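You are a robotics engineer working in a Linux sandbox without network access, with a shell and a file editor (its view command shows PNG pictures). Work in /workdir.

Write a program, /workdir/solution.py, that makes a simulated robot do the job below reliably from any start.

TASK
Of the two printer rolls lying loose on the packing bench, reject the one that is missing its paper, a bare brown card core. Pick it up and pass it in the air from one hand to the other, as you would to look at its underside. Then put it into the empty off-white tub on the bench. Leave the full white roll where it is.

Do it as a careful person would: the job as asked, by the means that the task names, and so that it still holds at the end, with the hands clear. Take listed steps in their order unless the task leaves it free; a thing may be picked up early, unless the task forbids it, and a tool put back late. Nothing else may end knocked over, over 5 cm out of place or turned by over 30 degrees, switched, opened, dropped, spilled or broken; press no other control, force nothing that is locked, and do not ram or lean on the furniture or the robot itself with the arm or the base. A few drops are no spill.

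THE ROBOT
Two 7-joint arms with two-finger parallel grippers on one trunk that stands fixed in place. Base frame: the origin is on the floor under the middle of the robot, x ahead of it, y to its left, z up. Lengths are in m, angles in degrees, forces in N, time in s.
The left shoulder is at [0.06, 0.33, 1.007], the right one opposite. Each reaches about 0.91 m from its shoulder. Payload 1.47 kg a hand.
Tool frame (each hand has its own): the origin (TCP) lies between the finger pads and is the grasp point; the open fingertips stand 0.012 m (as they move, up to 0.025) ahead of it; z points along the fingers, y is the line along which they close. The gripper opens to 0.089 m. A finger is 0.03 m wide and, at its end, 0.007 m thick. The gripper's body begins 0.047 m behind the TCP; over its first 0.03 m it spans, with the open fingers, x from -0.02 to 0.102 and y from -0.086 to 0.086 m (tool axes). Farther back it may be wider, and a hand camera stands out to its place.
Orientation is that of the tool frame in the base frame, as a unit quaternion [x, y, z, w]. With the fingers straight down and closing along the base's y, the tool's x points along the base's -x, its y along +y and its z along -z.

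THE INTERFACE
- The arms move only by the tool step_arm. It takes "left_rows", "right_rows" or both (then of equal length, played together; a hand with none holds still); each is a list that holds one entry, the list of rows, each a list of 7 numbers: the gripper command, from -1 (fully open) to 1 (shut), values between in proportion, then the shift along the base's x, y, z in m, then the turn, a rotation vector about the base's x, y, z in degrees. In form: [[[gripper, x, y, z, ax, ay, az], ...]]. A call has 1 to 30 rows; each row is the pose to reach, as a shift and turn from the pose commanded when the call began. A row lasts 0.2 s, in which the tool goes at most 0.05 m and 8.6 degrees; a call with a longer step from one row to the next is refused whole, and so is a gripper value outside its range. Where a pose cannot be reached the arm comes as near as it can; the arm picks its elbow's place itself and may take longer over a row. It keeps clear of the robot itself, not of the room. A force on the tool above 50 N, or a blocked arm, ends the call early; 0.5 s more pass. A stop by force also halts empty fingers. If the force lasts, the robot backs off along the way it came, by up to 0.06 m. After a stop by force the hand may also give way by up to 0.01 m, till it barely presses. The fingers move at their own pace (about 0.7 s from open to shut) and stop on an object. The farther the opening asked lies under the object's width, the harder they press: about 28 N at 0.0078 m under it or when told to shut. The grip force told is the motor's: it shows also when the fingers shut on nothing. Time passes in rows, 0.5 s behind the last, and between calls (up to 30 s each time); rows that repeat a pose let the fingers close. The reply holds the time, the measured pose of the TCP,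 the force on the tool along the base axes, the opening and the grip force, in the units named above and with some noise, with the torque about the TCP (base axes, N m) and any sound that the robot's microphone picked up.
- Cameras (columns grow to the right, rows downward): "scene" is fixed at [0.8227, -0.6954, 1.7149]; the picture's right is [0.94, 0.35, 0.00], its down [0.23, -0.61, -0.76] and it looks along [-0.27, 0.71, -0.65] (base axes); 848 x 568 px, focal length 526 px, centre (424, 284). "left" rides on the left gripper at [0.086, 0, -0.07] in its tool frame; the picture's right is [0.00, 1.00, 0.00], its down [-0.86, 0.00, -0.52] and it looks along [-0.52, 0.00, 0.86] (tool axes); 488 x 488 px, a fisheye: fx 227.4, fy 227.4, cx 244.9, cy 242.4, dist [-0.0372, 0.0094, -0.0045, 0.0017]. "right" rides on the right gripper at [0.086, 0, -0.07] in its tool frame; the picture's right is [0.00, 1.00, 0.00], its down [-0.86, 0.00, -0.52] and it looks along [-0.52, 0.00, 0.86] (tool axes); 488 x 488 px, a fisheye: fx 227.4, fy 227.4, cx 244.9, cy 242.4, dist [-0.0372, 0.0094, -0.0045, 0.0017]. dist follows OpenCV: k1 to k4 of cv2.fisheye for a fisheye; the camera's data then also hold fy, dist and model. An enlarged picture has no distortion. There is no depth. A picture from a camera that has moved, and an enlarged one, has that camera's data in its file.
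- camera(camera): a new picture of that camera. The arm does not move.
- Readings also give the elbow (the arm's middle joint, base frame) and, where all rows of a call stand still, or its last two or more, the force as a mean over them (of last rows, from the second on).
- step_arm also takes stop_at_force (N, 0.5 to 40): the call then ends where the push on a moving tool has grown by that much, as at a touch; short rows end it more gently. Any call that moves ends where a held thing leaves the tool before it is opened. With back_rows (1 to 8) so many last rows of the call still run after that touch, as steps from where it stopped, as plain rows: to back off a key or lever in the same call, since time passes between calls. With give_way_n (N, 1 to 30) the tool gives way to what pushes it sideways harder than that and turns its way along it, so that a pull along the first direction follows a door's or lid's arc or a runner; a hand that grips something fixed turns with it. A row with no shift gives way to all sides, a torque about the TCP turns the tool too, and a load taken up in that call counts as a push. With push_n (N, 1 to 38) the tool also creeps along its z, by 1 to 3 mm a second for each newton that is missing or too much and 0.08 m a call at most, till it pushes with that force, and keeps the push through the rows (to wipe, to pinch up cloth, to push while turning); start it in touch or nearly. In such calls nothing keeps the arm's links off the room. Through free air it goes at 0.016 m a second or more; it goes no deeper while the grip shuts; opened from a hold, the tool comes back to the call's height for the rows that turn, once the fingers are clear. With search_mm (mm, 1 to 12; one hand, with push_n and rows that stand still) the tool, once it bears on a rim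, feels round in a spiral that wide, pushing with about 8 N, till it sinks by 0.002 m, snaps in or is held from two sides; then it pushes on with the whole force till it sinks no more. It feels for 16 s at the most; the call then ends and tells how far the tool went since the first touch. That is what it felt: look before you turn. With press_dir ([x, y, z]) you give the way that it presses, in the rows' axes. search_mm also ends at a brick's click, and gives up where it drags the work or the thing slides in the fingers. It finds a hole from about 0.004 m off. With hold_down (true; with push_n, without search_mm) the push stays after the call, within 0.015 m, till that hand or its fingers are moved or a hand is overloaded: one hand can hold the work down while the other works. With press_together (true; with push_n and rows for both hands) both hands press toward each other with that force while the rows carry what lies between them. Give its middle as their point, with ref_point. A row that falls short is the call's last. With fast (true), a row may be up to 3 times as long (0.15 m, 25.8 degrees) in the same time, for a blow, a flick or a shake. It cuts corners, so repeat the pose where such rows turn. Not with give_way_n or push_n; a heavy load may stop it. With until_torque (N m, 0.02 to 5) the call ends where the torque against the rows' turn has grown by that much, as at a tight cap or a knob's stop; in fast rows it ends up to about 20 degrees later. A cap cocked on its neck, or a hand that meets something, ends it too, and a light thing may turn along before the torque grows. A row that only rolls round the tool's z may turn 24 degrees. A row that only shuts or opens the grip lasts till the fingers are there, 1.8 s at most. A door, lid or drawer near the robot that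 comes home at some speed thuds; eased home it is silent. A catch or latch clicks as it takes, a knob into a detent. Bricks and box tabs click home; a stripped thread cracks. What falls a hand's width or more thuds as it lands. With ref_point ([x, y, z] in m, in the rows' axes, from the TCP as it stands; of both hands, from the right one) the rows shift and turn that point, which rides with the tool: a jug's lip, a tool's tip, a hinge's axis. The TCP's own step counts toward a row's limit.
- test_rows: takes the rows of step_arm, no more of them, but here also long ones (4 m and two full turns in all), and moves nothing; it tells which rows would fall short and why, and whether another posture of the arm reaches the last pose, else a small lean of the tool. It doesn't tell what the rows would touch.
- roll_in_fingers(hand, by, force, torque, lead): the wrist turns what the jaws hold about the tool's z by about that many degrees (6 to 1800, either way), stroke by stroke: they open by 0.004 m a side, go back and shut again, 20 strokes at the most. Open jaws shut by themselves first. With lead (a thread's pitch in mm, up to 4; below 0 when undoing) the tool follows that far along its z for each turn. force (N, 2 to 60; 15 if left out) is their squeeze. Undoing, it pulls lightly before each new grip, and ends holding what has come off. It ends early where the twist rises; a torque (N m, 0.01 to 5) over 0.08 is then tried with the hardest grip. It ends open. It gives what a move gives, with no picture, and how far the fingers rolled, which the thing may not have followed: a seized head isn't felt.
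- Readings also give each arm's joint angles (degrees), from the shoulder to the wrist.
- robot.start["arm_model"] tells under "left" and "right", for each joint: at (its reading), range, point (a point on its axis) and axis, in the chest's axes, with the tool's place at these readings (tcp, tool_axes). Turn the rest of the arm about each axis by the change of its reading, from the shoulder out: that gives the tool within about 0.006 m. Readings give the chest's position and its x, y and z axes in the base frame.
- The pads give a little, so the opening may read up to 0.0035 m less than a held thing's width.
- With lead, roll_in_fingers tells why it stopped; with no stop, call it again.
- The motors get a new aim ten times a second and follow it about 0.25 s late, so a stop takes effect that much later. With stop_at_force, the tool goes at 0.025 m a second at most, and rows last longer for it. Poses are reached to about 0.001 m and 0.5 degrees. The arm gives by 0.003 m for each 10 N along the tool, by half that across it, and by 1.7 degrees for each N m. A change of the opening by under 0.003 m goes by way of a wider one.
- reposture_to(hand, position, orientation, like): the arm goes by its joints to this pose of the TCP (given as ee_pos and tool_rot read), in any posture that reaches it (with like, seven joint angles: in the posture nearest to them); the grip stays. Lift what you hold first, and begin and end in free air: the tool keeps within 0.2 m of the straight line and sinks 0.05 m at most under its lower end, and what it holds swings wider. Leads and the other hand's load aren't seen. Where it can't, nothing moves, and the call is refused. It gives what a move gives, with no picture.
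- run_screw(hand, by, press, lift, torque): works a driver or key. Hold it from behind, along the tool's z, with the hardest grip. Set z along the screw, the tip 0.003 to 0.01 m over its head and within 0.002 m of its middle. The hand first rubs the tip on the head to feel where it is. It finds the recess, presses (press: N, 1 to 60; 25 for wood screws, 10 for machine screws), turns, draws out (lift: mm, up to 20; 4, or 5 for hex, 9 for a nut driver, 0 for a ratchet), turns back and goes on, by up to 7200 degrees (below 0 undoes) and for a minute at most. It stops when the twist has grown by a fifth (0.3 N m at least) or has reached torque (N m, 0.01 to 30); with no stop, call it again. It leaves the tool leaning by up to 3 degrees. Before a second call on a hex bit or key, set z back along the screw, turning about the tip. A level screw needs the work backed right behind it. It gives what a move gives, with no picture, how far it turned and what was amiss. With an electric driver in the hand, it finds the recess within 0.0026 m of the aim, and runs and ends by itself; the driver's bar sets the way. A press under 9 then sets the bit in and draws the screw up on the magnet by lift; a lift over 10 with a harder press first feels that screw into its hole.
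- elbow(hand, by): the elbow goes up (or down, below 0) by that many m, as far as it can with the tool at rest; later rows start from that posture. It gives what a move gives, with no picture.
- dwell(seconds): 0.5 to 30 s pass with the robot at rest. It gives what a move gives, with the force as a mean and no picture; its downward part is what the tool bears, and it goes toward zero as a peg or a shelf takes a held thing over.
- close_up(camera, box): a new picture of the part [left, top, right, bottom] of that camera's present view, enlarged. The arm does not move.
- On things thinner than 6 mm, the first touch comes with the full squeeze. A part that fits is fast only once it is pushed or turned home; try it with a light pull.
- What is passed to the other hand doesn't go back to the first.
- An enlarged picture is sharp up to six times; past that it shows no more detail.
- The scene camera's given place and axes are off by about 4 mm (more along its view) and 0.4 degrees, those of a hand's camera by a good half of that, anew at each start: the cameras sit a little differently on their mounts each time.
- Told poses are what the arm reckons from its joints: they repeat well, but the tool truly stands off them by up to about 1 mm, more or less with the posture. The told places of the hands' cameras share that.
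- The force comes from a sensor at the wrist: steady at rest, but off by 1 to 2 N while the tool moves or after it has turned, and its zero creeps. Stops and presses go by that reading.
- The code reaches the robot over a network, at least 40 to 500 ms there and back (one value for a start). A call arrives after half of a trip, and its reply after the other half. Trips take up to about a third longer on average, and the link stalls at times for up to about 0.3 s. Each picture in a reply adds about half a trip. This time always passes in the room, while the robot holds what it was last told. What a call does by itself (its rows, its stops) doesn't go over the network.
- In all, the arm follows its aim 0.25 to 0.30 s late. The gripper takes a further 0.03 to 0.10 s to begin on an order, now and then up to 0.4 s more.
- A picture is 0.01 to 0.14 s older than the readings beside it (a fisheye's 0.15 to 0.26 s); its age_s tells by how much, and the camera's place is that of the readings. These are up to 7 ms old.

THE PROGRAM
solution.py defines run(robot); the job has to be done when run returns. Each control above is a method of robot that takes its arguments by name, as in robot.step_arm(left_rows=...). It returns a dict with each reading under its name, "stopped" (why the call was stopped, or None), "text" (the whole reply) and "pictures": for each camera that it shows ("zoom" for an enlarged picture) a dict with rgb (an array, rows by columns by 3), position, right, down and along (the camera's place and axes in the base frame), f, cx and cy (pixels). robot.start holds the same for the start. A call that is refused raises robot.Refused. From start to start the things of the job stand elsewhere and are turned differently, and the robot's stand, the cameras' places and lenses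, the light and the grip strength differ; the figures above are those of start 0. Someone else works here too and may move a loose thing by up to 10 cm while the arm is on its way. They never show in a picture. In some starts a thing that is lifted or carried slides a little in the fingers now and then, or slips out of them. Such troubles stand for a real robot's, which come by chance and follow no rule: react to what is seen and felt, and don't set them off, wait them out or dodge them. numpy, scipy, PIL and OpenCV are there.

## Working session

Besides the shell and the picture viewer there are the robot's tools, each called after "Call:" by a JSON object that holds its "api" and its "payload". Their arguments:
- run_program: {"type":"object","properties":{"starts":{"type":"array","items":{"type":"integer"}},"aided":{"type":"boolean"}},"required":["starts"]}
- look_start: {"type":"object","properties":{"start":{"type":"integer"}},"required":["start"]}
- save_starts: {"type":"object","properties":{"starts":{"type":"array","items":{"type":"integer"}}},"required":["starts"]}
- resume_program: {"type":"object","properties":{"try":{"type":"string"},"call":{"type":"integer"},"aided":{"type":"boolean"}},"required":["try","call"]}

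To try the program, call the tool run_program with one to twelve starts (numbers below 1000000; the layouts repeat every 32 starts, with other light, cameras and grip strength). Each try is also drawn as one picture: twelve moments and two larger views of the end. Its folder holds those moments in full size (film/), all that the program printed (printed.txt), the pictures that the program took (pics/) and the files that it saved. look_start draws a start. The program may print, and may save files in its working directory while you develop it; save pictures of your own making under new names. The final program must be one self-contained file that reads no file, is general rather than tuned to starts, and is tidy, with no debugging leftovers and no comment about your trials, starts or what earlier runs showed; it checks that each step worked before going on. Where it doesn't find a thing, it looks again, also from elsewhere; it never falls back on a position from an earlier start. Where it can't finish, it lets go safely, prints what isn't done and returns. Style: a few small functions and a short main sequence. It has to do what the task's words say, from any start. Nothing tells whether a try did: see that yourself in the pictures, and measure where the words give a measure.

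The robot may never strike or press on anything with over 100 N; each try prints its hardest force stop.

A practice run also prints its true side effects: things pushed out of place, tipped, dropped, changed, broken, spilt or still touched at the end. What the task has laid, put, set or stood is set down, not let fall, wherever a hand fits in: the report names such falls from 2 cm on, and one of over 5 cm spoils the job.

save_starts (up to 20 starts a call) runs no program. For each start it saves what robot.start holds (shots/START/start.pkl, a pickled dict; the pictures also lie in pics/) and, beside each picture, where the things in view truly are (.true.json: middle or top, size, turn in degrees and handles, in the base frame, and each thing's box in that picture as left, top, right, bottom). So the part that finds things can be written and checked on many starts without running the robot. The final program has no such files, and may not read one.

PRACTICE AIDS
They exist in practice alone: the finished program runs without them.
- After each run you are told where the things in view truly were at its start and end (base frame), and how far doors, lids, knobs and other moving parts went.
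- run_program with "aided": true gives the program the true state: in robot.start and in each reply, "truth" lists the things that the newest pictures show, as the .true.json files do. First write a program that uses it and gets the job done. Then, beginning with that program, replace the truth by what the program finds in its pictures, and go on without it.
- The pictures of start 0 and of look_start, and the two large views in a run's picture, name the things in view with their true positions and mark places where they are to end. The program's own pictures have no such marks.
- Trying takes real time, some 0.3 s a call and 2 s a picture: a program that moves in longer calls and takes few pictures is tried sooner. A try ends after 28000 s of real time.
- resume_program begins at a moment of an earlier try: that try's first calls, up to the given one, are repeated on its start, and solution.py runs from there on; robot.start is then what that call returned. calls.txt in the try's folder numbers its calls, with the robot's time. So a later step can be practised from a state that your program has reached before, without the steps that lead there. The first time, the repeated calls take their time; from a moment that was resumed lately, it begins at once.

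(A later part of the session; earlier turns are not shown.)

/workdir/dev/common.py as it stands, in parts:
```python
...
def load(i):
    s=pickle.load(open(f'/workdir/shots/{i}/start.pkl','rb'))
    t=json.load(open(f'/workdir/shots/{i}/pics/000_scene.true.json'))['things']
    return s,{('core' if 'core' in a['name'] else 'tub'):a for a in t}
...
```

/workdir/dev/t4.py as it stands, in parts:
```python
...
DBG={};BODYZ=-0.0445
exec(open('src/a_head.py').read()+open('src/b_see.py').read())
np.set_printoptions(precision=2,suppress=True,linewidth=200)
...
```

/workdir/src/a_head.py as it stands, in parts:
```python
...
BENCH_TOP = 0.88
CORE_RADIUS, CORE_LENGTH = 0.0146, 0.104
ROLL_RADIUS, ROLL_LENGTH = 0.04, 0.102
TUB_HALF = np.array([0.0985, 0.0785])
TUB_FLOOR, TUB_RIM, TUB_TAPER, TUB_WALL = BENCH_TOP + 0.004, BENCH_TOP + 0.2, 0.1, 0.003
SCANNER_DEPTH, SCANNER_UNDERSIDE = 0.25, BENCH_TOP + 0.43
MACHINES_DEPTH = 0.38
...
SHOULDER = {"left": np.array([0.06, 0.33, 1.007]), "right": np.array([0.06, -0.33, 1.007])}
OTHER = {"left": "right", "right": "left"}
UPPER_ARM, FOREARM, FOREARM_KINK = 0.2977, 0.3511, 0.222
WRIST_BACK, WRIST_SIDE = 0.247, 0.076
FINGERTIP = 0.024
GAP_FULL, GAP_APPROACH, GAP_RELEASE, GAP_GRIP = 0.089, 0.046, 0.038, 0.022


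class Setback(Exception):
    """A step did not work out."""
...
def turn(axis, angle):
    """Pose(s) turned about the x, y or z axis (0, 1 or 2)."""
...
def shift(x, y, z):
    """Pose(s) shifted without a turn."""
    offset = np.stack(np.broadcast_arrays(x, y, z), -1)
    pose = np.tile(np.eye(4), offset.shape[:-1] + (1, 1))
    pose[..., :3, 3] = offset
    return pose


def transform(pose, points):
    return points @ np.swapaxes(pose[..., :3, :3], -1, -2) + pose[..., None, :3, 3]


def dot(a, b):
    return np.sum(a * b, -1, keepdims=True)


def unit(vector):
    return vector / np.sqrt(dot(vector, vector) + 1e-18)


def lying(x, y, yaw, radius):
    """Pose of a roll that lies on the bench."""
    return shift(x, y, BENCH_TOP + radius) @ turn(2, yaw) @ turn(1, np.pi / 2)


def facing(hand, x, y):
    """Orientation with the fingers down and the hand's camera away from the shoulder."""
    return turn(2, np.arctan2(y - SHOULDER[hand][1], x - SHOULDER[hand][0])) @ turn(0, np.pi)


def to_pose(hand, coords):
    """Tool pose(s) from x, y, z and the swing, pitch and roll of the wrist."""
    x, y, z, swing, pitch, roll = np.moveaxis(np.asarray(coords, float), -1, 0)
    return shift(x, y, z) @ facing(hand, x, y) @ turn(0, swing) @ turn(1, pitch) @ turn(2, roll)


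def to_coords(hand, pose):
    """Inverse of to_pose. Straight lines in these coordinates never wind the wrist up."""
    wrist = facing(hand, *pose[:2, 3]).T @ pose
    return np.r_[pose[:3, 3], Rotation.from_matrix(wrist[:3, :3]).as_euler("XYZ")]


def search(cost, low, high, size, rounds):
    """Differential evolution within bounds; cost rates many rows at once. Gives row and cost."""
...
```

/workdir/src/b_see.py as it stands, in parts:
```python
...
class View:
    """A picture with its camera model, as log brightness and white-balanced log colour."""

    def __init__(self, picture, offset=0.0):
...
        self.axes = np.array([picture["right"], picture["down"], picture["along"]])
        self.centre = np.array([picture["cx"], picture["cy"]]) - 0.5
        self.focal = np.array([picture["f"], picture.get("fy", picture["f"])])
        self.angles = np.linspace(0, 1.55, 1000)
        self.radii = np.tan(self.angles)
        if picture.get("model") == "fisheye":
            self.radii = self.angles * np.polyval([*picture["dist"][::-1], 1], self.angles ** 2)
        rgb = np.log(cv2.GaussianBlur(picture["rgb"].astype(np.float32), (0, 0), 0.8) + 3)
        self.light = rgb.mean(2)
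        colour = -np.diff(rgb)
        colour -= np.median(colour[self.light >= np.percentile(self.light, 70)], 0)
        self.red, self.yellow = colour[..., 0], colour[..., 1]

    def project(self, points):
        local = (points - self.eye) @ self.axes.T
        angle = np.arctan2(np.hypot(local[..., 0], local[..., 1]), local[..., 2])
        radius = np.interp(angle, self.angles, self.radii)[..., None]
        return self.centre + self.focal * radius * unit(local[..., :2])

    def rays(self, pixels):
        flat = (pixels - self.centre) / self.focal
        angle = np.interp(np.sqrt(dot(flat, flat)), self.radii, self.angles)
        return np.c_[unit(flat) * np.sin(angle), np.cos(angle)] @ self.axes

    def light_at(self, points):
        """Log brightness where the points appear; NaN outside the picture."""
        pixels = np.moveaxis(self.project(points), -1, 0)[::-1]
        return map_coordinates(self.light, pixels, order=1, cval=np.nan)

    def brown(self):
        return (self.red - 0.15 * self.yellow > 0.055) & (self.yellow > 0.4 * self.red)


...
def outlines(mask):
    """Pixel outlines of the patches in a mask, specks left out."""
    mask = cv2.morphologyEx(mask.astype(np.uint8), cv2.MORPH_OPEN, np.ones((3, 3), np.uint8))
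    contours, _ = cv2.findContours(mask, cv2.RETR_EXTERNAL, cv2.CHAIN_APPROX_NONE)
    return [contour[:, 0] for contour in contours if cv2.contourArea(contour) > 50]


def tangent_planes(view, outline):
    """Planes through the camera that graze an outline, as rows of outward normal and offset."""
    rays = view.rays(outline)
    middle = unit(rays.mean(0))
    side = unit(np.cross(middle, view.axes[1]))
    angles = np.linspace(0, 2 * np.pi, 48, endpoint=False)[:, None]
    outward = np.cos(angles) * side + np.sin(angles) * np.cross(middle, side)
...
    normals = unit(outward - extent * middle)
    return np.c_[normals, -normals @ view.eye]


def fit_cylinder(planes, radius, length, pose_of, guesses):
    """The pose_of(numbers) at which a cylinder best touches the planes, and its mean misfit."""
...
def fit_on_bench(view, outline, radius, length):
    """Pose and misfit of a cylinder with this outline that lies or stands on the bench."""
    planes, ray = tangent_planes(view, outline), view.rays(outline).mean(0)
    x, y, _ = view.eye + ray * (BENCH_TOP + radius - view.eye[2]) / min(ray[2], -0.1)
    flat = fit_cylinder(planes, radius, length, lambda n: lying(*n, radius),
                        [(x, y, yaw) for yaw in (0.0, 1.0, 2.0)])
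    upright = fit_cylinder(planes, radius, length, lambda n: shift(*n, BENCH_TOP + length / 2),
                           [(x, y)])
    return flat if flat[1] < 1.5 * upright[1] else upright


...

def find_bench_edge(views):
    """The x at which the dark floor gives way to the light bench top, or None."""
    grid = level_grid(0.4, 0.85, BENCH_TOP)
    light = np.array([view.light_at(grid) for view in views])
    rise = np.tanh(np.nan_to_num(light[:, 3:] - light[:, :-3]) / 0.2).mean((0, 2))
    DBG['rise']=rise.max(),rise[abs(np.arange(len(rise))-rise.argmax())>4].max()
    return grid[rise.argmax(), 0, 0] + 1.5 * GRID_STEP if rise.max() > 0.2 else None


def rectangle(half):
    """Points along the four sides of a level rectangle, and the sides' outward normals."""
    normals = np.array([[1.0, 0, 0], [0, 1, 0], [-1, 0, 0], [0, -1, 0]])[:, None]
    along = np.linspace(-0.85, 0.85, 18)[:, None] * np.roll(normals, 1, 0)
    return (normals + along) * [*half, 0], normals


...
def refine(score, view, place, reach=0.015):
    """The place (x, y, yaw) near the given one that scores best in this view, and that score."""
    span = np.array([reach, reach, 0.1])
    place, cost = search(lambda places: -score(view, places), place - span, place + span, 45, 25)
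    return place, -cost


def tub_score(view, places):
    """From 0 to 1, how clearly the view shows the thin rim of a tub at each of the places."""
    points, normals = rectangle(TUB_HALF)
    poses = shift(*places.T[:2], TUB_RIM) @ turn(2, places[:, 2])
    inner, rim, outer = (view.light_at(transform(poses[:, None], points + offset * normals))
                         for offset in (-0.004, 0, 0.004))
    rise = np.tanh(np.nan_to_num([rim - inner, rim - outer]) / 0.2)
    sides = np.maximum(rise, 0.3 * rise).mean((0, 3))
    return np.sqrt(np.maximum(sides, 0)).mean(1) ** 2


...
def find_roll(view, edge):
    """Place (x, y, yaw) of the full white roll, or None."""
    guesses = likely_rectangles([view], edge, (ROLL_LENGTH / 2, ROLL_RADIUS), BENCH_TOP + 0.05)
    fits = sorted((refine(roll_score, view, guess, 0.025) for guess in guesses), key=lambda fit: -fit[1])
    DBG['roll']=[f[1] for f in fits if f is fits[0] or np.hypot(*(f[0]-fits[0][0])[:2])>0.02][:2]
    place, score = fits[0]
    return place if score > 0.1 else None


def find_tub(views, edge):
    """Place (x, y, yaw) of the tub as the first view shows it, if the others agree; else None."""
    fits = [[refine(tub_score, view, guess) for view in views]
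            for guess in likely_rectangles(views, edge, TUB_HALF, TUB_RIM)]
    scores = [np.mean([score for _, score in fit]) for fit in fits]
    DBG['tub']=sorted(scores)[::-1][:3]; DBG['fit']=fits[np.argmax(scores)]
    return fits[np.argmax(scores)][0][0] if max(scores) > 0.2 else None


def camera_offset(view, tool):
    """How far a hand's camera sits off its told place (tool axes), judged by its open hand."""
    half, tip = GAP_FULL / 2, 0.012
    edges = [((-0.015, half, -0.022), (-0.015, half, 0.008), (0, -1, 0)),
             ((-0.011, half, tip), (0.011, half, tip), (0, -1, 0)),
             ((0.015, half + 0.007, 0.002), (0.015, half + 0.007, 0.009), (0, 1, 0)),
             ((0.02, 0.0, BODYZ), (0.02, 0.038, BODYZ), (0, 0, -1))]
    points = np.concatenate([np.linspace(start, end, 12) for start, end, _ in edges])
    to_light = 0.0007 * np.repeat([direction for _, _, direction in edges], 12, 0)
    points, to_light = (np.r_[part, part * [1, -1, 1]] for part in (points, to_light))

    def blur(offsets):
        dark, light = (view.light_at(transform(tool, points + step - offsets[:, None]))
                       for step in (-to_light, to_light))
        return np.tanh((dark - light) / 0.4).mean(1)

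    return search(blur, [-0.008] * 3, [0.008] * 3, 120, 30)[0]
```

```bash
cd /workdir; python3 - <<'E'
s=open('src/b_see.py').read()
i=s.index("def camera_offset")
s=s[:i]+'''def camera_mount(picture, tool):
    """Where a hand's camera truly sits in the tool frame, judged by the outline of the open hand."""
    half, tip = GAP_FULL / 2 + 0.0005, 0.012
    edges = [((-0.015, half, -0.022), (-0.015, half, 0.008), (0, -1, 0)),
             ((-0.011, half, tip), (0.011, half, tip), (0, -1, 0)),
             ((0.015, half + 0.006, 0.002), (0.015, half + 0.006, 0.009), (0, 1, 0)),
             (PALM_EDGE, PALM_EDGE + (0, 0.038, 0), (0, 0, -1))]
    points = np.concatenate([np.linspace(start, end, 12) for start, end, _ in edges])
    to_light = 0.0007 * np.repeat([direction for _, _, direction in edges], 12, 0)
    points, to_light = (np.r_[part, part * [1, -1, 1]] for part in (points, to_light))
    view = View(picture)

    def dullness(offsets):
        dark, light = (view.light_at(transform(tool, points + step - offsets[:, None]))
                       for step in (-to_light, to_light))
        return np.tanh((dark - light) / 0.4).mean(1)

    offset, cost = search(dullness, [-0.01] * 3, [0.01] * 3, 200, 30)
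    DBG['mount']=cost
    return (view.eye - tool[:3, 3]) @ tool[:3, :3] + (offset if cost < -0.2 else 0)


'''
s=s.replace("def __init__(self, picture, offset=0.0):","def __init__(self, picture, tool=None, mount=None):").replace('''        self.eye = np.asarray(picture["position"]) + offset
''','''        self.eye, self.palm = np.asarray(picture["position"]), None
        if tool is not None:
            self.eye = transform(tool, mount)[0]
            self.palm = tool[:3, :3] @ unit(np.cross(PALM_EDGE - mount, (0, 1, 0)))
''')
s=s.replace('''    extent = (outward @ (rays / dot(rays, middle)).T).max(1, keepdims=True) + 0.5 / view.focal[0]
    normals = unit(outward - extent * middle)
''','''    extent = outward @ (rays / dot(rays, middle)).T + 0.5 / view.focal[0]
    normals = unit(outward - extent.max(1, keepdims=True) * middle)
    if view.palm is not None:  # where the gripper's body cuts the outline off, it tells nothing
        normals = normals[rays[extent.argmax(1)] @ view.palm < -0.025]
''')
s=s.replace('''    x, y, _ = view.eye + ray''','''    if len(planes) < 40:
        return None, np.inf
    x, y, _ = view.eye + ray''')
s=s.replace('''def find_bench_edge''','''def find_held_core(views, tool, load):
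    """The core's pose in the tool frame, near where it was (load), or None if it isn't seen."""
    planes = np.empty((0, 4))
    spine = transform(tool @ load, np.linspace((0, 0, -0.06), (0, 0, 0.06), 25))
    for view in views:
        pixels = view.project(spine).tolist()
        parts = [outline for outline in outlines(view.brown())
                 if any(cv2.pointPolygonTest(outline, pixel, False) >= 0 for pixel in pixels)]
        if parts:
            planes = np.r_[planes, tangent_planes(view, np.concatenate(parts))]
    if len(planes) < 20:
        return None
    pose, misfit = fit_cylinder(planes, CORE_RADIUS, CORE_LENGTH,
                                lambda n: tool @ shift(n[0], 0, n[1]) @ turn(1, n[2]) @ load, [(0.0,) * 3])
    DBG['held']=misfit
    return np.linalg.inv(tool) @ pose if misfit < 0.004 else None


def core_is_in_tub(view, tub):
    """Whether a view from above shows a brown patch, big enough for the core, inside the rim."""
    rim = view.project(transform(tub_frame(tub), rectangle(TUB_HALF)[0].reshape(-1, 3)))
    opening = np.zeros(view.light.shape, np.uint8)
    cv2.fillConvexPoly(opening, cv2.convexHull(rim.astype(np.int32)), 1)
    least = np.pi * (CORE_RADIUS * view.focal[0] / (view.eye[2] - TUB_FLOOR)) ** 2
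    DBG['intub']=[cv2.contourArea(outline)/least for outline in outlines(view.brown() & opening)]
    return any(cv2.contourArea(outline) > least for outline in outlines(view.brown() & opening))


def find_bench_edge''')
s=s.replace("poses = shift(*places.T[:2], TUB_RIM) @ turn(2, places[:, 2])\n    ","").replace("transform(poses[:, None], points + offset * normals)","transform(tub_frame(places)[:, None], points + offset * normals)")
s=s.replace("    fits = sorted((refine(roll_score","    guesses = np.r_[guesses, guesses + (0, 0, np.pi / 2)]\n    fits = sorted((refine(roll_score").replace("score > 0.1 else","score > 0.45 else").replace("max(scores) > 0.2 ","max(scores) > 0.3 ")
open('src/b_see.py','w').write(s)
s=open('src/a_head.py').read()
s=s.replace("FINGERTIP = 0.024\n","FINGERTIP, PALM_EDGE = 0.024, np.array([0.02, 0, -0.0445])\n")
s=s.replace('''def facing''','''def tub_frame(place):
    """Pose(s) of the middle of the tub's rim, from its x, y and yaw."""
    x, y, yaw = np.transpose(place)
    return shift(x, y, TUB_RIM) @ turn(2, yaw)


def facing''')
open('src/a_head.py','w').write(s)
E
cat > src/c_plan.py <<'E'
# ---------------------------------------------------------------- planning

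def lack(value, wanted):
    """By how much a value falls short of what is wanted."""
    return np.maximum(wanted - value, 0)


def corner(a, b):
    """Signed distance to a solid, from those to two of its faces that meet squarely."""
    return np.sqrt(np.maximum(a, 0) ** 2 + np.maximum(b, 0) ** 2) + np.minimum(np.maximum(a, b), 0)


class Bench:
    """What is known of the bench: its front edge and the places (x, y, yaw) of tub and full roll."""

    def __init__(self):
        self.edge = self.tub = self.roll = None

    def from_tub_wall(self, points):
        """Level distance from the tub's wall: positive outside the tub, negative inside."""
        local = abs(transform(np.linalg.inv(tub_frame(self.tub)), points))
        return (corner(local[..., 0] - TUB_HALF[0], local[..., 1] - TUB_HALF[1])
                + TUB_TAPER * lack(points[..., 2], TUB_RIM))

    def clearance(self, points, radii, in_tub=False):
        """Least distance of each set of balls from the tub, the roll, the scanner and the machines."""
        depth, height = points[..., 0] - self.edge, points[..., 2]
        wall = self.from_tub_wall(points) * (-1 if in_tub else 1) - TUB_WALL / 2
        fixtures = np.minimum(corner(SCANNER_DEPTH - depth, SCANNER_UNDERSIDE - height),
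                              MACHINES_DEPTH - depth)
        distance = np.minimum(corner(wall, height - TUB_RIM), fixtures - 0.015)
        if self.roll is not None:
            local = abs(transform(np.linalg.inv(lying(*self.roll, ROLL_RADIUS)), points))
            distance = np.minimum(distance, corner(corner(local[..., 0], local[..., 1]) - ROLL_RADIUS,
                                                   local[..., 2] - ROLL_LENGTH / 2))
        return (distance - radii).min(-1)


def hand_points(gap):
    """Points on the hand's outline. Each part runs between two sections (x, x, half y, z)."""
    pad, knuckle = gap / 2, 0.056 + 0.35 * gap
    parts = [((-0.014, 0.014, pad + 0.007, FINGERTIP), (-0.016, 0.016, pad + 0.019, -0.022), 4),
             ((-0.01, 0.01, pad / 2 + knuckle / 2 + 0.012, -0.034), (-0.007, 0.007, knuckle, -0.048), 2),
             ((-0.022, 0.022, 0.052, -0.046), (-0.038, 0.038, 0.04, -0.15), 11),  # body
             ((-0.058, -0.03, 0.018, -0.083), (-0.058, -0.03, 0.018, -0.124), 4),  # block
             ((0.074, 0.11, 0.014, -0.062), (0.074, 0.11, 0.014, -0.098), 3)]  # camera
    return np.array([(x, y, z) for first, last, count in parts
                     for *sides, half, z in np.linspace(first, last, count)
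                     for x in sides for y in (-half, half)])


class Posture:
    """An arm with its elbow up, at each of many tool poses: how it strains and the room it takes."""

    def __init__(self, hand, poses, gap, load=None):
        fingers = poses[..., :3, 2]
        flange = poses[..., :3, 3] - WRIST_BACK * fingers - SHOULDER[hand]
        forearm = unit(flange)
        for _ in range(3):
            offset = across(forearm, fingers)
            wrist = flange - WRIST_SIDE * offset
            span = np.sqrt(dot(wrist, wrist))
            droop = FOREARM_KINK + np.arccos(np.clip(
                (span ** 2 + FOREARM ** 2 - UPPER_ARM ** 2) / (2 * span * FOREARM), -1, 1))
            forearm = np.cos(droop) * unit(wrist) + np.sin(droop) * across(DOWN, unit(wrist))
        twist = angle_between(across(fingers, forearm), across(DOWN, forearm))
        bend, roll = angle_between(forearm, fingers), angle_between(poses[..., :3, 0], offset)
        self.slack = UPPER_ARM + FOREARM - span[..., 0]
        self.strain = lack(self.slack, 0.007) + 0.1 * (lack(bend, 0.4) + lack(1.7, twist) + lack(2.4, roll))
        self.awkwardness = twist ** 2 + roll ** 2 + 10 * lack(bend, 0.8) ** 2 + 100 * lack(self.slack, 0.02)

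        balls = np.r_[np.pad(hand_points(gap), ((0, 0), (0, 1))), [(0, 0, -0.18, 0.055), (0, 0, -0.25, 0.06)]]
        if load is not None:
            spine = transform(load, np.linspace((0, 0, -0.044), (0, 0, 0.044), 6))
            balls = np.r_[balls, np.c_[spine, [CORE_RADIUS + 0.002] * 6]]
        arm = SHOULDER[hand] + np.stack([wrist, wrist - 0.12 * forearm], -2)
        self.points = np.concatenate([transform(poses, balls[:, :3]), arm], -2)
        self.radii = np.r_[balls[:, 3], 0.09, 0.09]
        self.height = (self.points[..., 2] - self.radii).min(-1) - BENCH_TOP

    def clearance(self, bench, in_tub=False):
        return bench.clearance(self.points, self.radii, in_tub)

    def distance_to(self, other):
        """Least distance from the other arm, the fingers (the first points) apart."""
        mine, theirs = (arm.points[..., 16:, :].astype(np.float32) for arm in (self, other))
        squares = (dot(mine, mine) + np.swapaxes(dot(theirs, theirs), -1, -2)
                   - 2 * mine @ np.swapaxes(theirs, -1, -2))
        return ((np.sqrt(abs(squares)) - other.radii[16:]).min(-1) - self.radii[16:]).min(-1)


def grip_pose(core, around, slant, offset, depth):
    """Tool pose(s) that hold the core `offset` behind its middle and `depth` ahead of the TCP.

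    `slant` is the angle between the fingers and the core's axis, `around` the turn about that axis.
    """
    return core @ turn(2, around) @ shift(0, 0, -offset) @ turn(1, slant) @ shift(0, 0, -depth)


def backed_off(poses, distances):
    """The poses drawn back along the fingers by each of the distances."""
    return np.array([poses @ shift(0, 0, -distance) for distance in distances])


def lowest(core):
    """Height of the core's lowest point."""
    rise = abs(core[..., 2, 2])
    return core[..., 2, 3] - CORE_LENGTH / 2 * rise - CORE_RADIUS * np.sqrt(abs(1 - rise ** 2))


def plan(rate, low, high, what, size=100, rounds=60):
    """The best numbers within bounds. rate gives faults (m), which must vanish, and a cost."""
    def total(rows):
        faults, cost = rate(rows)
        return 5000 * faults + cost

    best, _ = search(total, low, high, size, rounds)
    DBG[what]=np.round(best,3),np.round(np.ravel(rate(best[None])),4)
    if rate(best[None])[0][0] > 0.003:
        raise Setback(f"found no clear and reachable {what}")
    return best


def plan_pick(bench, hand, core):
    """A grip on one half of the core. The left hand holds it crosswise, the right more lengthwise."""
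    best_slant, best_offset = (1.5, 0.022) if hand == "left" else (0.5, 0.032)

    def pose_of(end, *grip):
        return grip_pose(core @ turn(0, np.pi * (end > 0)), *grip)

    def rate(rows):
        _, _, slant, offset, depth = rows.T
        poses = pose_of(*rows.T)
        arm = Posture(hand, backed_off(poses, (0, STANDOFF / 2, STANDOFF)), GAP_APPROACH)
        room = arm.clearance(bench).min(0)
        bite = (FINGERTIP - depth) * np.sin(slant) + 0.012 * abs(np.cos(slant))
        faults = arm.strain.max(0) + lack(room, 0.007) + lack(arm.height[0], 0.002) + lack(bite, 0.004)
        cost = (400 * lack(room, 0.02) + 1000 * lack(bite, 0.012) + 20 * poses[:, 2, 1] ** 2
                + 4 * (slant - best_slant) ** 2 + 10000 * (offset - best_offset) ** 2
                + 100 * depth + 0.5 * arm.awkwardness[0])
        return faults, cost

    return pose_of(*plan(rate, (-1, -4, 0, 0.01, 0.008), (1, 4, 2.2, 0.035, 0.02), "grip on the core", 300))


def plan_hand_over(bench, load):
    """Pose of the left hand, low over free bench, and the right hand's grip in the core's frame."""
    def grip_of(around, slant):
        return grip_pose(turn(0, np.pi), around, slant, CORE_LENGTH / 2 - END_GRIP / 2, FINGERTIP - END_GRIP / 2)

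    def rate(rows):
        poses = to_pose("left", rows[:, :6])
        core = poses @ load
        giver = Posture("left", backed_off(poses, (0, STANDOFF)), GAP_APPROACH)
        taker = Posture("right", backed_off(core @ grip_of(*rows.T[6:]), (0, STANDOFF)), GAP_APPROACH)
        faults = lack(giver.distance_to(taker).min(0), 0.035)
        for arm in (giver, taker):
            faults += (arm.strain + lack(arm.slack, 0.015) + lack(arm.height, 0.04)
                       + lack(arm.clearance(bench), 0.03)).max(0)
        middle = core[:, :3, 3]
        cost = (150 * lack(middle[:, 0] - bench.edge, 0.14) + 30 * (middle[:, 2] - BENCH_TOP)
                + 200 * lack(bench.from_tub_wall(middle), 0.07) + 500 * lack(lowest(core) - BENCH_TOP, 0.08)
                + 20 * (rows[:, 7] - 0.3) ** 2 + 0.4 * (giver.awkwardness[0] + taker.awkwardness[0]))
        return faults, cost

    best = plan(rate, (bench.edge - 0.1, -0.1, BENCH_TOP + 0.08, -1.5, -0.4, -2.4, -4, 0),
                (bench.edge + 0.2, 0.35, BENCH_TOP + 0.35, 1.5, 1.2, 2.4, 4, 0.6), "hand-over", 120, 100)
    return to_pose("left", best[:6]), grip_of(*best[6:])


def over_tub(bench, low, high):
    """Bounds on the right hand's coordinates round the tub, between two heights."""
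    x, y, _ = bench.tub
    return (x - 0.14, y - 0.12, low, -0.7, -0.3, -2), (x + 0.08, y + 0.12, high, 0.7, 1.2, 2)


def plan_lowering(bench, load):
    """Poses of the right hand just over the tub and as deep in it as the hand fits and reaches."""
    def rate_release(rows):
        poses = to_pose("right", rows)
        arm, core = Posture("right", poses, GAP_RELEASE, load), poses @ load
        room = arm.clearance(bench, in_tub=True)
        cost = (300 * abs(lowest(core) - TUB_FLOOR - 0.001) + 400 * lack(room, 0.014)
                + 10 * (1 - core[:, 2, 2] ** 2) + 0.3 * arm.awkwardness)
        return arm.strain + lack(arm.slack, 0.009) + lack(room, 0.008), cost

    def rate_entry(rows):
        arm = Posture("right", to_pose("right", np.linspace(rows, release, 10)), GAP_RELEASE, load)
        room = arm.clearance(bench, in_tub=True)
        faults = ((arm.strain + lack(room, 0.007)).max(0)
                  + lack(arm.height[0] + BENCH_TOP, TUB_RIM + 0.02))
        return faults, 60 * lack(room, 0.025).sum(0) + 0.3 * arm.awkwardness[0] + 10 * rows[:, 2]

    release = plan(rate_release, *over_tub(bench, TUB_FLOOR + 0.03, TUB_RIM + 0.05), "place in the tub", 250, 100)
    entry = plan(rate_entry, *over_tub(bench, TUB_RIM, TUB_RIM + 0.16), "way into the tub", 60)
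    return to_pose("right", entry), to_pose("right", release)


def plan_peek(bench, mount):
    """A pose of the empty right hand from which its camera sees the tub's floor."""
    def rate(rows):
        poses = to_pose("right", rows)
        arm = Posture("right", poses, GAP_FULL)
        miss = transform(poses, mount[None])[:, 0] - (*bench.tub[:2], TUB_RIM + 0.17)
        cost = 3000 * (miss ** 2).sum(1) + 5 * (rows[:, 4] - 0.5) ** 2 + arm.awkwardness
        return arm.strain + lack(arm.clearance(bench), 0.015), cost

    return to_pose("right", plan(rate, *over_tub(bench, TUB_RIM, TUB_RIM + 0.16), "view into the tub"))


def plan_route(bench, hand, start, goal, gap, load, other):
    """Coordinates from the start to the goal pose, by a detour where the straight way is tight."""
    start, goal = to_coords(hand, start), to_coords(hand, goal)
    middle, leeway = (start + goal) / 2, np.array([0.15, 0.15, 0.2, 0.7, 0.7, 0.7])

    def rate(rows):
        path = np.r_[np.linspace(start, rows, 9)[1:], np.linspace(rows, goal, 9)[1:-1]]
        arm = Posture(hand, to_pose(hand, path), gap, load)
        room = np.min([arm.clearance(bench), arm.height, arm.distance_to(other) - 0.015], 0)
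        cost = 200 * lack(room, 0.025).sum(0) + (((rows - middle) / leeway) ** 2).sum(1)
        return (arm.strain / 2 + lack(room, 0.008)).max(0), cost

    faults, cost = rate(middle[None])
    if faults[0] == 0 and cost[0] < 2:
        return [start, goal]
    return [start, plan(rate, middle - leeway, middle + leeway, f"route for the {hand} hand", 30, 20), goal]


E
python3 - <<'E'
s=open('src/a_head.py').read()
s=s.replace('''def lying''','''def across(vector, axis):
    """Direction of the part of a vector that is square to a unit axis."""
    return unit(vector - dot(vector, axis) * axis)


def angle_between(a, b):
    return np.arccos(np.clip(dot(a, b)[..., 0], -1, 1))


def lying''').replace("0.038, 0.022\n","0.038, 0.022\nSTANDOFF, END_GRIP = 0.07, 0.026\nDOWN = np.array([0.0, 0.0, -1.0])\n")
open('src/a_head.py','w').write(s)
E
cat > dev/t8.py <<'E'
import pickle,time,sys
DBG={}
exec(''.join(open('src/'+f).read() for f in ('a_head.py','b_see.py','c_plan.py')))
np.set_printoptions(precision=2,suppress=True,linewidth=250)
W=pickle.load(open('dev/worlds.pkl','rb'))
pl=lambda t:np.r_[t['centre'][:2],np.radians(t['yaw'])]
for i,(e,c,u,r) in W.items():
    if len(sys.argv)>1 and str(i) not in sys.argv[1:]: continue
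    b=Bench();b.edge,b.tub,b.roll=e,pl(u),pl(r); core=lying(*pl(c),CORE_RADIUS); t0=time.time(); o=''
    look={h:to_pose(h,[e-.1,y,1.22,0,.8,0]) for h,y in (('left',.3),('right',-.2))}
    def rt(h,a,g,gap,load,op): return len(plan_route(b,h,a,g,gap,load,Posture(OTHER[h],op,GAP_APPROACH)))
    try:
        g=plan_pick(b,'left',core); load=np.linalg.inv(g)@core
        if load[:3,2]@(load[:3,3]-[0,0,.012])<0: load=load@turn(0,np.pi)
        d=DBG['grip on the core'][0]; o+='pick sl%3d off%2d dep%2d lean%2d room%3d roll%4d'%(np.degrees(d[2]),d[3]*1e3,d[4]*1e3,abs(np.degrees(np.arcsin(g[2,1]))),1e3*Posture('left',g,GAP_APPROACH).clearance(b),np.degrees(to_coords('left',g)[5]))
        L,gr=plan_hand_over(b,load); R=L@load@gr; m=(L@load)[:3,3]
        o+=' | ho d%3d h%3d tub%4d sl%2d c%4.1f'%(1e3*(m[0]-e),1e3*(m[2]-.88),1e3*b.from_tub_wall(m[None])[0],np.degrees(DBG['hand-over'][0][7]),DBG['hand-over'][1][1])
        l2=np.linalg.inv(gr); en,rel=plan_lowering(b,l2)
        o+=' | gap%3d tilt%3d room%3d f%.1f'%(1e3*(lowest(rel@l2)-TUB_FLOOR),np.degrees(np.arccos(abs((rel@l2)[2,2]))),1e3*Posture('right',rel,GAP_RELEASE,l2).clearance(b,True),1e3*DBG['way into the tub'][1][0])
        pk=plan_peek(b,np.array([.086,0,-.07])); B=shift(0,0,-STANDOFF); o+=' '
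        for a in (('left',look['left'],g@B,GAP_APPROACH,None,look['right']),('left',g@B,L,.03,load,look['right']),('right',look['right'],R@B,GAP_APPROACH,None,L),('left',L@B,look['left'],GAP_APPROACH,None,R),('right',R,en,.03,l2,look['left']),('right',en,pk,GAP_FULL,None,look['left'])): o+=str(rt(*a))
    except Setback as x: o+=' FAIL '+str(x)+str(list(DBG.items())[-1][1][1])
    print('%2d'%i,o,'%.0fs'%(time.time()-t0),flush=True); DBG.clear()
E
OMP_NUM_THREADS=1 python3 dev/t8.py
```

```text
 0 pick sl 65 off25 dep20 lean 6 room111 roll 108 | ho d141 h118 tub 256 sl16 c 5.0 | gap  1 tilt  5 room 11 f0.0 232232 5s
 1 pick sl 90 off22 dep11 lean 0 room 51 roll   7 | ho d142 h132 tub 361 sl14 c 4.8 | gap  1 tilt  4 room 11 f0.0 222233 4s
 2 pick sl 95 off22 dep13 lean 0 room 20 roll -72 | ho d164 h132 tub 111 sl14 c 5.0 | gap 58 tilt 16 room  8 f0.0 222233 4s
 3 pick sl 89 off22 dep11 lean 0 room 75 roll  39 | ho d192 h133 tub 275 sl13 c 5.1 | gap  1 tilt  5 room 11 f0.0 222232 4s
 4 pick sl 93 off22 dep12 lean 0 room 55 roll  -8 | ho d140 h132 tub 332 sl15 c 4.8 | gap  1 tilt 12 room 11 f0.0 222233 4s
 5 pick sl113 off22 dep16 lean 0 room 20 roll  24 | ho d118 h157 tub  88 sl19 c10.8 | gap 60 tilt 15 room  8 f0.0 223232 4s
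 6 pick sl 93 off35 dep13 lean 0 room 19 roll   4 | ho d160 h121 tub 418 sl15 c 4.9 | gap  1 tilt  4 room 11 f0.0 222232 3s
 7 pick sl 90 off22 dep11 lean 0 room 31 roll -25 | ho d140 h131 tub 124 sl16 c 5.1 | gap 54 tilt 10 room  8 f0.0 222233 4s
 8 pick sl 89 off22 dep11 lean 0 room 38 roll -46 | ho d143 h132 tub 189 sl15 c 4.9 | gap  0 tilt  4 room 11 f0.0 222232 3s
 9 pick sl 90 off22 dep11 lean 0 room 49 roll  25 | ho d157 h119 tub 296 sl15 c 4.9 | gap  1 tilt 11 room 11 f0.0 222232 3s
10 pick sl115 off12 dep17 lean 0 room 13 roll   3 | ho d140 h133 tub 294 sl15 c 5.0 | gap  1 tilt  8 room 11 f0.0 222232 3s
11 pick sl 88 off22 dep12 lean 0 room 71 roll  72 | ho d152 h163 tub 129 sl14 c 6.4 | gap  1 tilt  4 room 11 f0.0 223332 4s
12 pick sl112 off21 dep16 lean 0 room106 roll  -1 | ho d140 h132 tub 134 sl15 c 5.0 | gap 42 tilt  8 room  8 f0.0 222232 3s
13 pick sl110 off21 dep16 lean 0 room 38 roll  12 | ho d141 h133 tub 149 sl15 c 5.1 | gap  1 tilt  4 room 11 f0.0 222232 4s
14 pick sl100 off22 dep16 lean 3 room 26 roll  78 | ho d140 h126 tub 248 sl15 c 5.1 | gap 46 tilt  6 room  8 f0.0 222232 4s
15 pick sl 74 off22 dep15 lean 0 room 33 roll 116 | ho d160 h149 tub 159 sl13 c 6.0 | gap  0 tilt  5 room 11 f0.0 232232 4s
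16 pick sl 94 off22 dep12 lean 0 room 53 roll  25 | ho d147 h132 tub 130 sl14 c 4.9 | gap  1 tilt 13 room 11 f0.0 222232 4s
17 pick sl 89 off22 dep11 lean 0 room120 roll -62 | ho d194 h129 tub 321 sl15 c 4.9 | gap  0 tilt  3 room 11 f0.0 222233 5s
18 pick sl122 off21 dep18 lean 0 room 43 roll  71 | ho d136 h135 tub  80 sl20 c 6.3 | gap 72 tilt 17 room  8 f0.0 222232 5s
19 pick sl 89 off22 dep11 lean 0 room 46 roll  15 | ho d148 h124 tub 241 sl15 c 5.0 | gap 30 tilt  4 room  8 f0.0 222223 4s
20 pick sl 88 off21 dep12 lean 0 room 46 roll -91 | ho d140 h141 tub 159 sl16 c 5.6 | gap  0 tilt  8 room 11 f0.0 222232 4s
21 pick sl107 off15 dep15 lean 0 room 19 roll -44 | ho d153 h133 tub 296 sl15 c 4.9 | gap  0 tilt  3 room 11 f0.0 222232 4s
22 pick sl 95 off22 dep13 lean 0 room121 roll  23 | ho d152 h127 tub 298 sl15 c 5.0 | gap  1 tilt  7 room 11 f0.0 222232 5s
23 pick sl108 off21 dep15 lean 0 room130 roll  48 | ho d140 h132 tub 250 sl14 c 5.0 | gap  1 tilt  4 room 11 f0.0 222232 4s
```

```bash
cd /workdir && ls && ls src dev runs && cat src/a_head.py
```

```text
dev
pics
runs
shots
solution.py
src
start0
dev:
a.png
b.png
common.py
grid.py
mont.py
t1.py
t2.py
t3.py
t4.py
t5.py
t6.py
t7.py
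t8.py
worlds.pkl

runs:
003_start0
004_start0
005_start17
006_start17
007_start0
007_start1
007_start10
007_start11
007_start2
007_start3
007_start4
007_start5
007_start6
007_start7
007_start8
007_start9
008_start12
008_start13
008_start14
008_start15
008_start16
008_start17
008_start18
008_start19
008_start20
008_start21
008_start22
008_start23

src:
a_head.py
b_see.py
c_plan.py
"""Reject the bare card core: pick it up, pass it from hand to hand, lower it into the tub.

Poses are 4 x 4 matrices in the base frame; a roll's own z is its axis. Units: m and radians.
"""
import cv2
import numpy as np
from scipy.ndimage import map_coordinates
from scipy.optimize import least_squares
from scipy.spatial.transform import Rotation

# Sizes of the things and of the bench. Depths count from the bench's front edge.
BENCH_TOP = 0.88
CORE_RADIUS, CORE_LENGTH = 0.0146, 0.104
ROLL_RADIUS, ROLL_LENGTH = 0.04, 0.102
TUB_HALF = np.array([0.0985, 0.0785])
TUB_FLOOR, TUB_RIM, TUB_TAPER, TUB_WALL = BENCH_TOP + 0.004, BENCH_TOP + 0.2, 0.1, 0.003
SCANNER_DEPTH, SCANNER_UNDERSIDE = 0.25, BENCH_TOP + 0.43
MACHINES_DEPTH = 0.38
GRID_STEP = 0.005

# The robot.
SHOULDER = {"left": np.array([0.06, 0.33, 1.007]), "right": np.array([0.06, -0.33, 1.007])}
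OTHER = {"left": "right", "right": "left"}
UPPER_ARM, FOREARM, FOREARM_KINK = 0.2977, 0.3511, 0.222
WRIST_BACK, WRIST_SIDE = 0.247, 0.076
FINGERTIP, PALM_EDGE = 0.024, np.array([0.02, 0, -0.0445])
GAP_FULL, GAP_APPROACH, GAP_RELEASE, GAP_GRIP = 0.089, 0.046, 0.038, 0.022
STANDOFF, END_GRIP = 0.07, 0.026
DOWN = np.array([0.0, 0.0, -1.0])


class Setback(Exception):
    """A step did not work out."""


# ---------------------------------------------------------------- geometry

def turn(axis, angle):
    """Pose(s) turned about the x, y or z axis (0, 1 or 2)."""
    i, j = (axis + 1) % 3, (axis + 2) % 3
    pose = np.tile(np.eye(4), np.shape(angle) + (1, 1))
    pose[..., i, i] = pose[..., j, j] = np.cos(angle)
    pose[..., j, i], pose[..., i, j] = np.sin(angle), -np.sin(angle)
    return pose


def shift(x, y, z):
    """Pose(s) shifted without a turn."""
    offset = np.stack(np.broadcast_arrays(x, y, z), -1)
    pose = np.tile(np.eye(4), offset.shape[:-1] + (1, 1))
    pose[..., :3, 3] = offset
    return pose


def transform(pose, points):
    return points @ np.swapaxes(pose[..., :3, :3], -1, -2) + pose[..., None, :3, 3]


def dot(a, b):
    return np.sum(a * b, -1, keepdims=True)


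def unit(vector):
    return vector / np.sqrt(dot(vector, vector) + 1e-18)


def across(vector, axis):
    """Direction of the part of a vector that is square to a unit axis."""
    return unit(vector - dot(vector, axis) * axis)


def angle_between(a, b):
    return np.arccos(np.clip(dot(a, b)[..., 0], -1, 1))


def lying(x, y, yaw, radius):
    """Pose of a roll that lies on the bench."""
    return shift(x, y, BENCH_TOP + radius) @ turn(2, yaw) @ turn(1, np.pi / 2)


def tub_frame(place):
    """Pose(s) of the middle of the tub's rim, from its x, y and yaw."""
    x, y, yaw = np.transpose(place)
    return shift(x, y, TUB_RIM) @ turn(2, yaw)


def facing(hand, x, y):
    """Orientation with the fingers down and the hand's camera away from the shoulder."""
    return turn(2, np.arctan2(y - SHOULDER[hand][1], x - SHOULDER[hand][0])) @ turn(0, np.pi)


def to_pose(hand, coords):
    """Tool pose(s) from x, y, z and the swing, pitch and roll of the wrist."""
    x, y, z, swing, pitch, roll = np.moveaxis(np.asarray(coords, float), -1, 0)
    return shift(x, y, z) @ facing(hand, x, y) @ turn(0, swing) @ turn(1, pitch) @ turn(2, roll)


def to_coords(hand, pose):
    """Inverse of to_pose. Straight lines in these coordinates never wind the wrist up."""
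    wrist = facing(hand, *pose[:2, 3]).T @ pose
    return np.r_[pose[:3, 3], Rotation.from_matrix(wrist[:3, :3]).as_euler("XYZ")]


def search(cost, low, high, size, rounds):
    """Differential evolution within bounds; cost rates many rows at once. Gives row and cost."""
    random = np.random.default_rng(0)
    rows = random.uniform(low, high, (size, len(low)))
    costs = cost(rows)
    for _ in range(rounds):
        good = rows[random.choice(np.argsort(costs)[:size // 5], size)]
        step = good - rows + random.permutation(rows) - random.permutation(rows)
        step *= random.uniform(0.3, 0.9, (size, 1)) * (random.random(rows.shape) < 0.9)
        trials = np.clip(rows + step, low, high)
        trial_costs = cost(trials)
        better = trial_costs <= costs
        rows[better], costs[better] = trials[better], trial_costs[better]
    return rows[costs.argmin()], costs.min()
```

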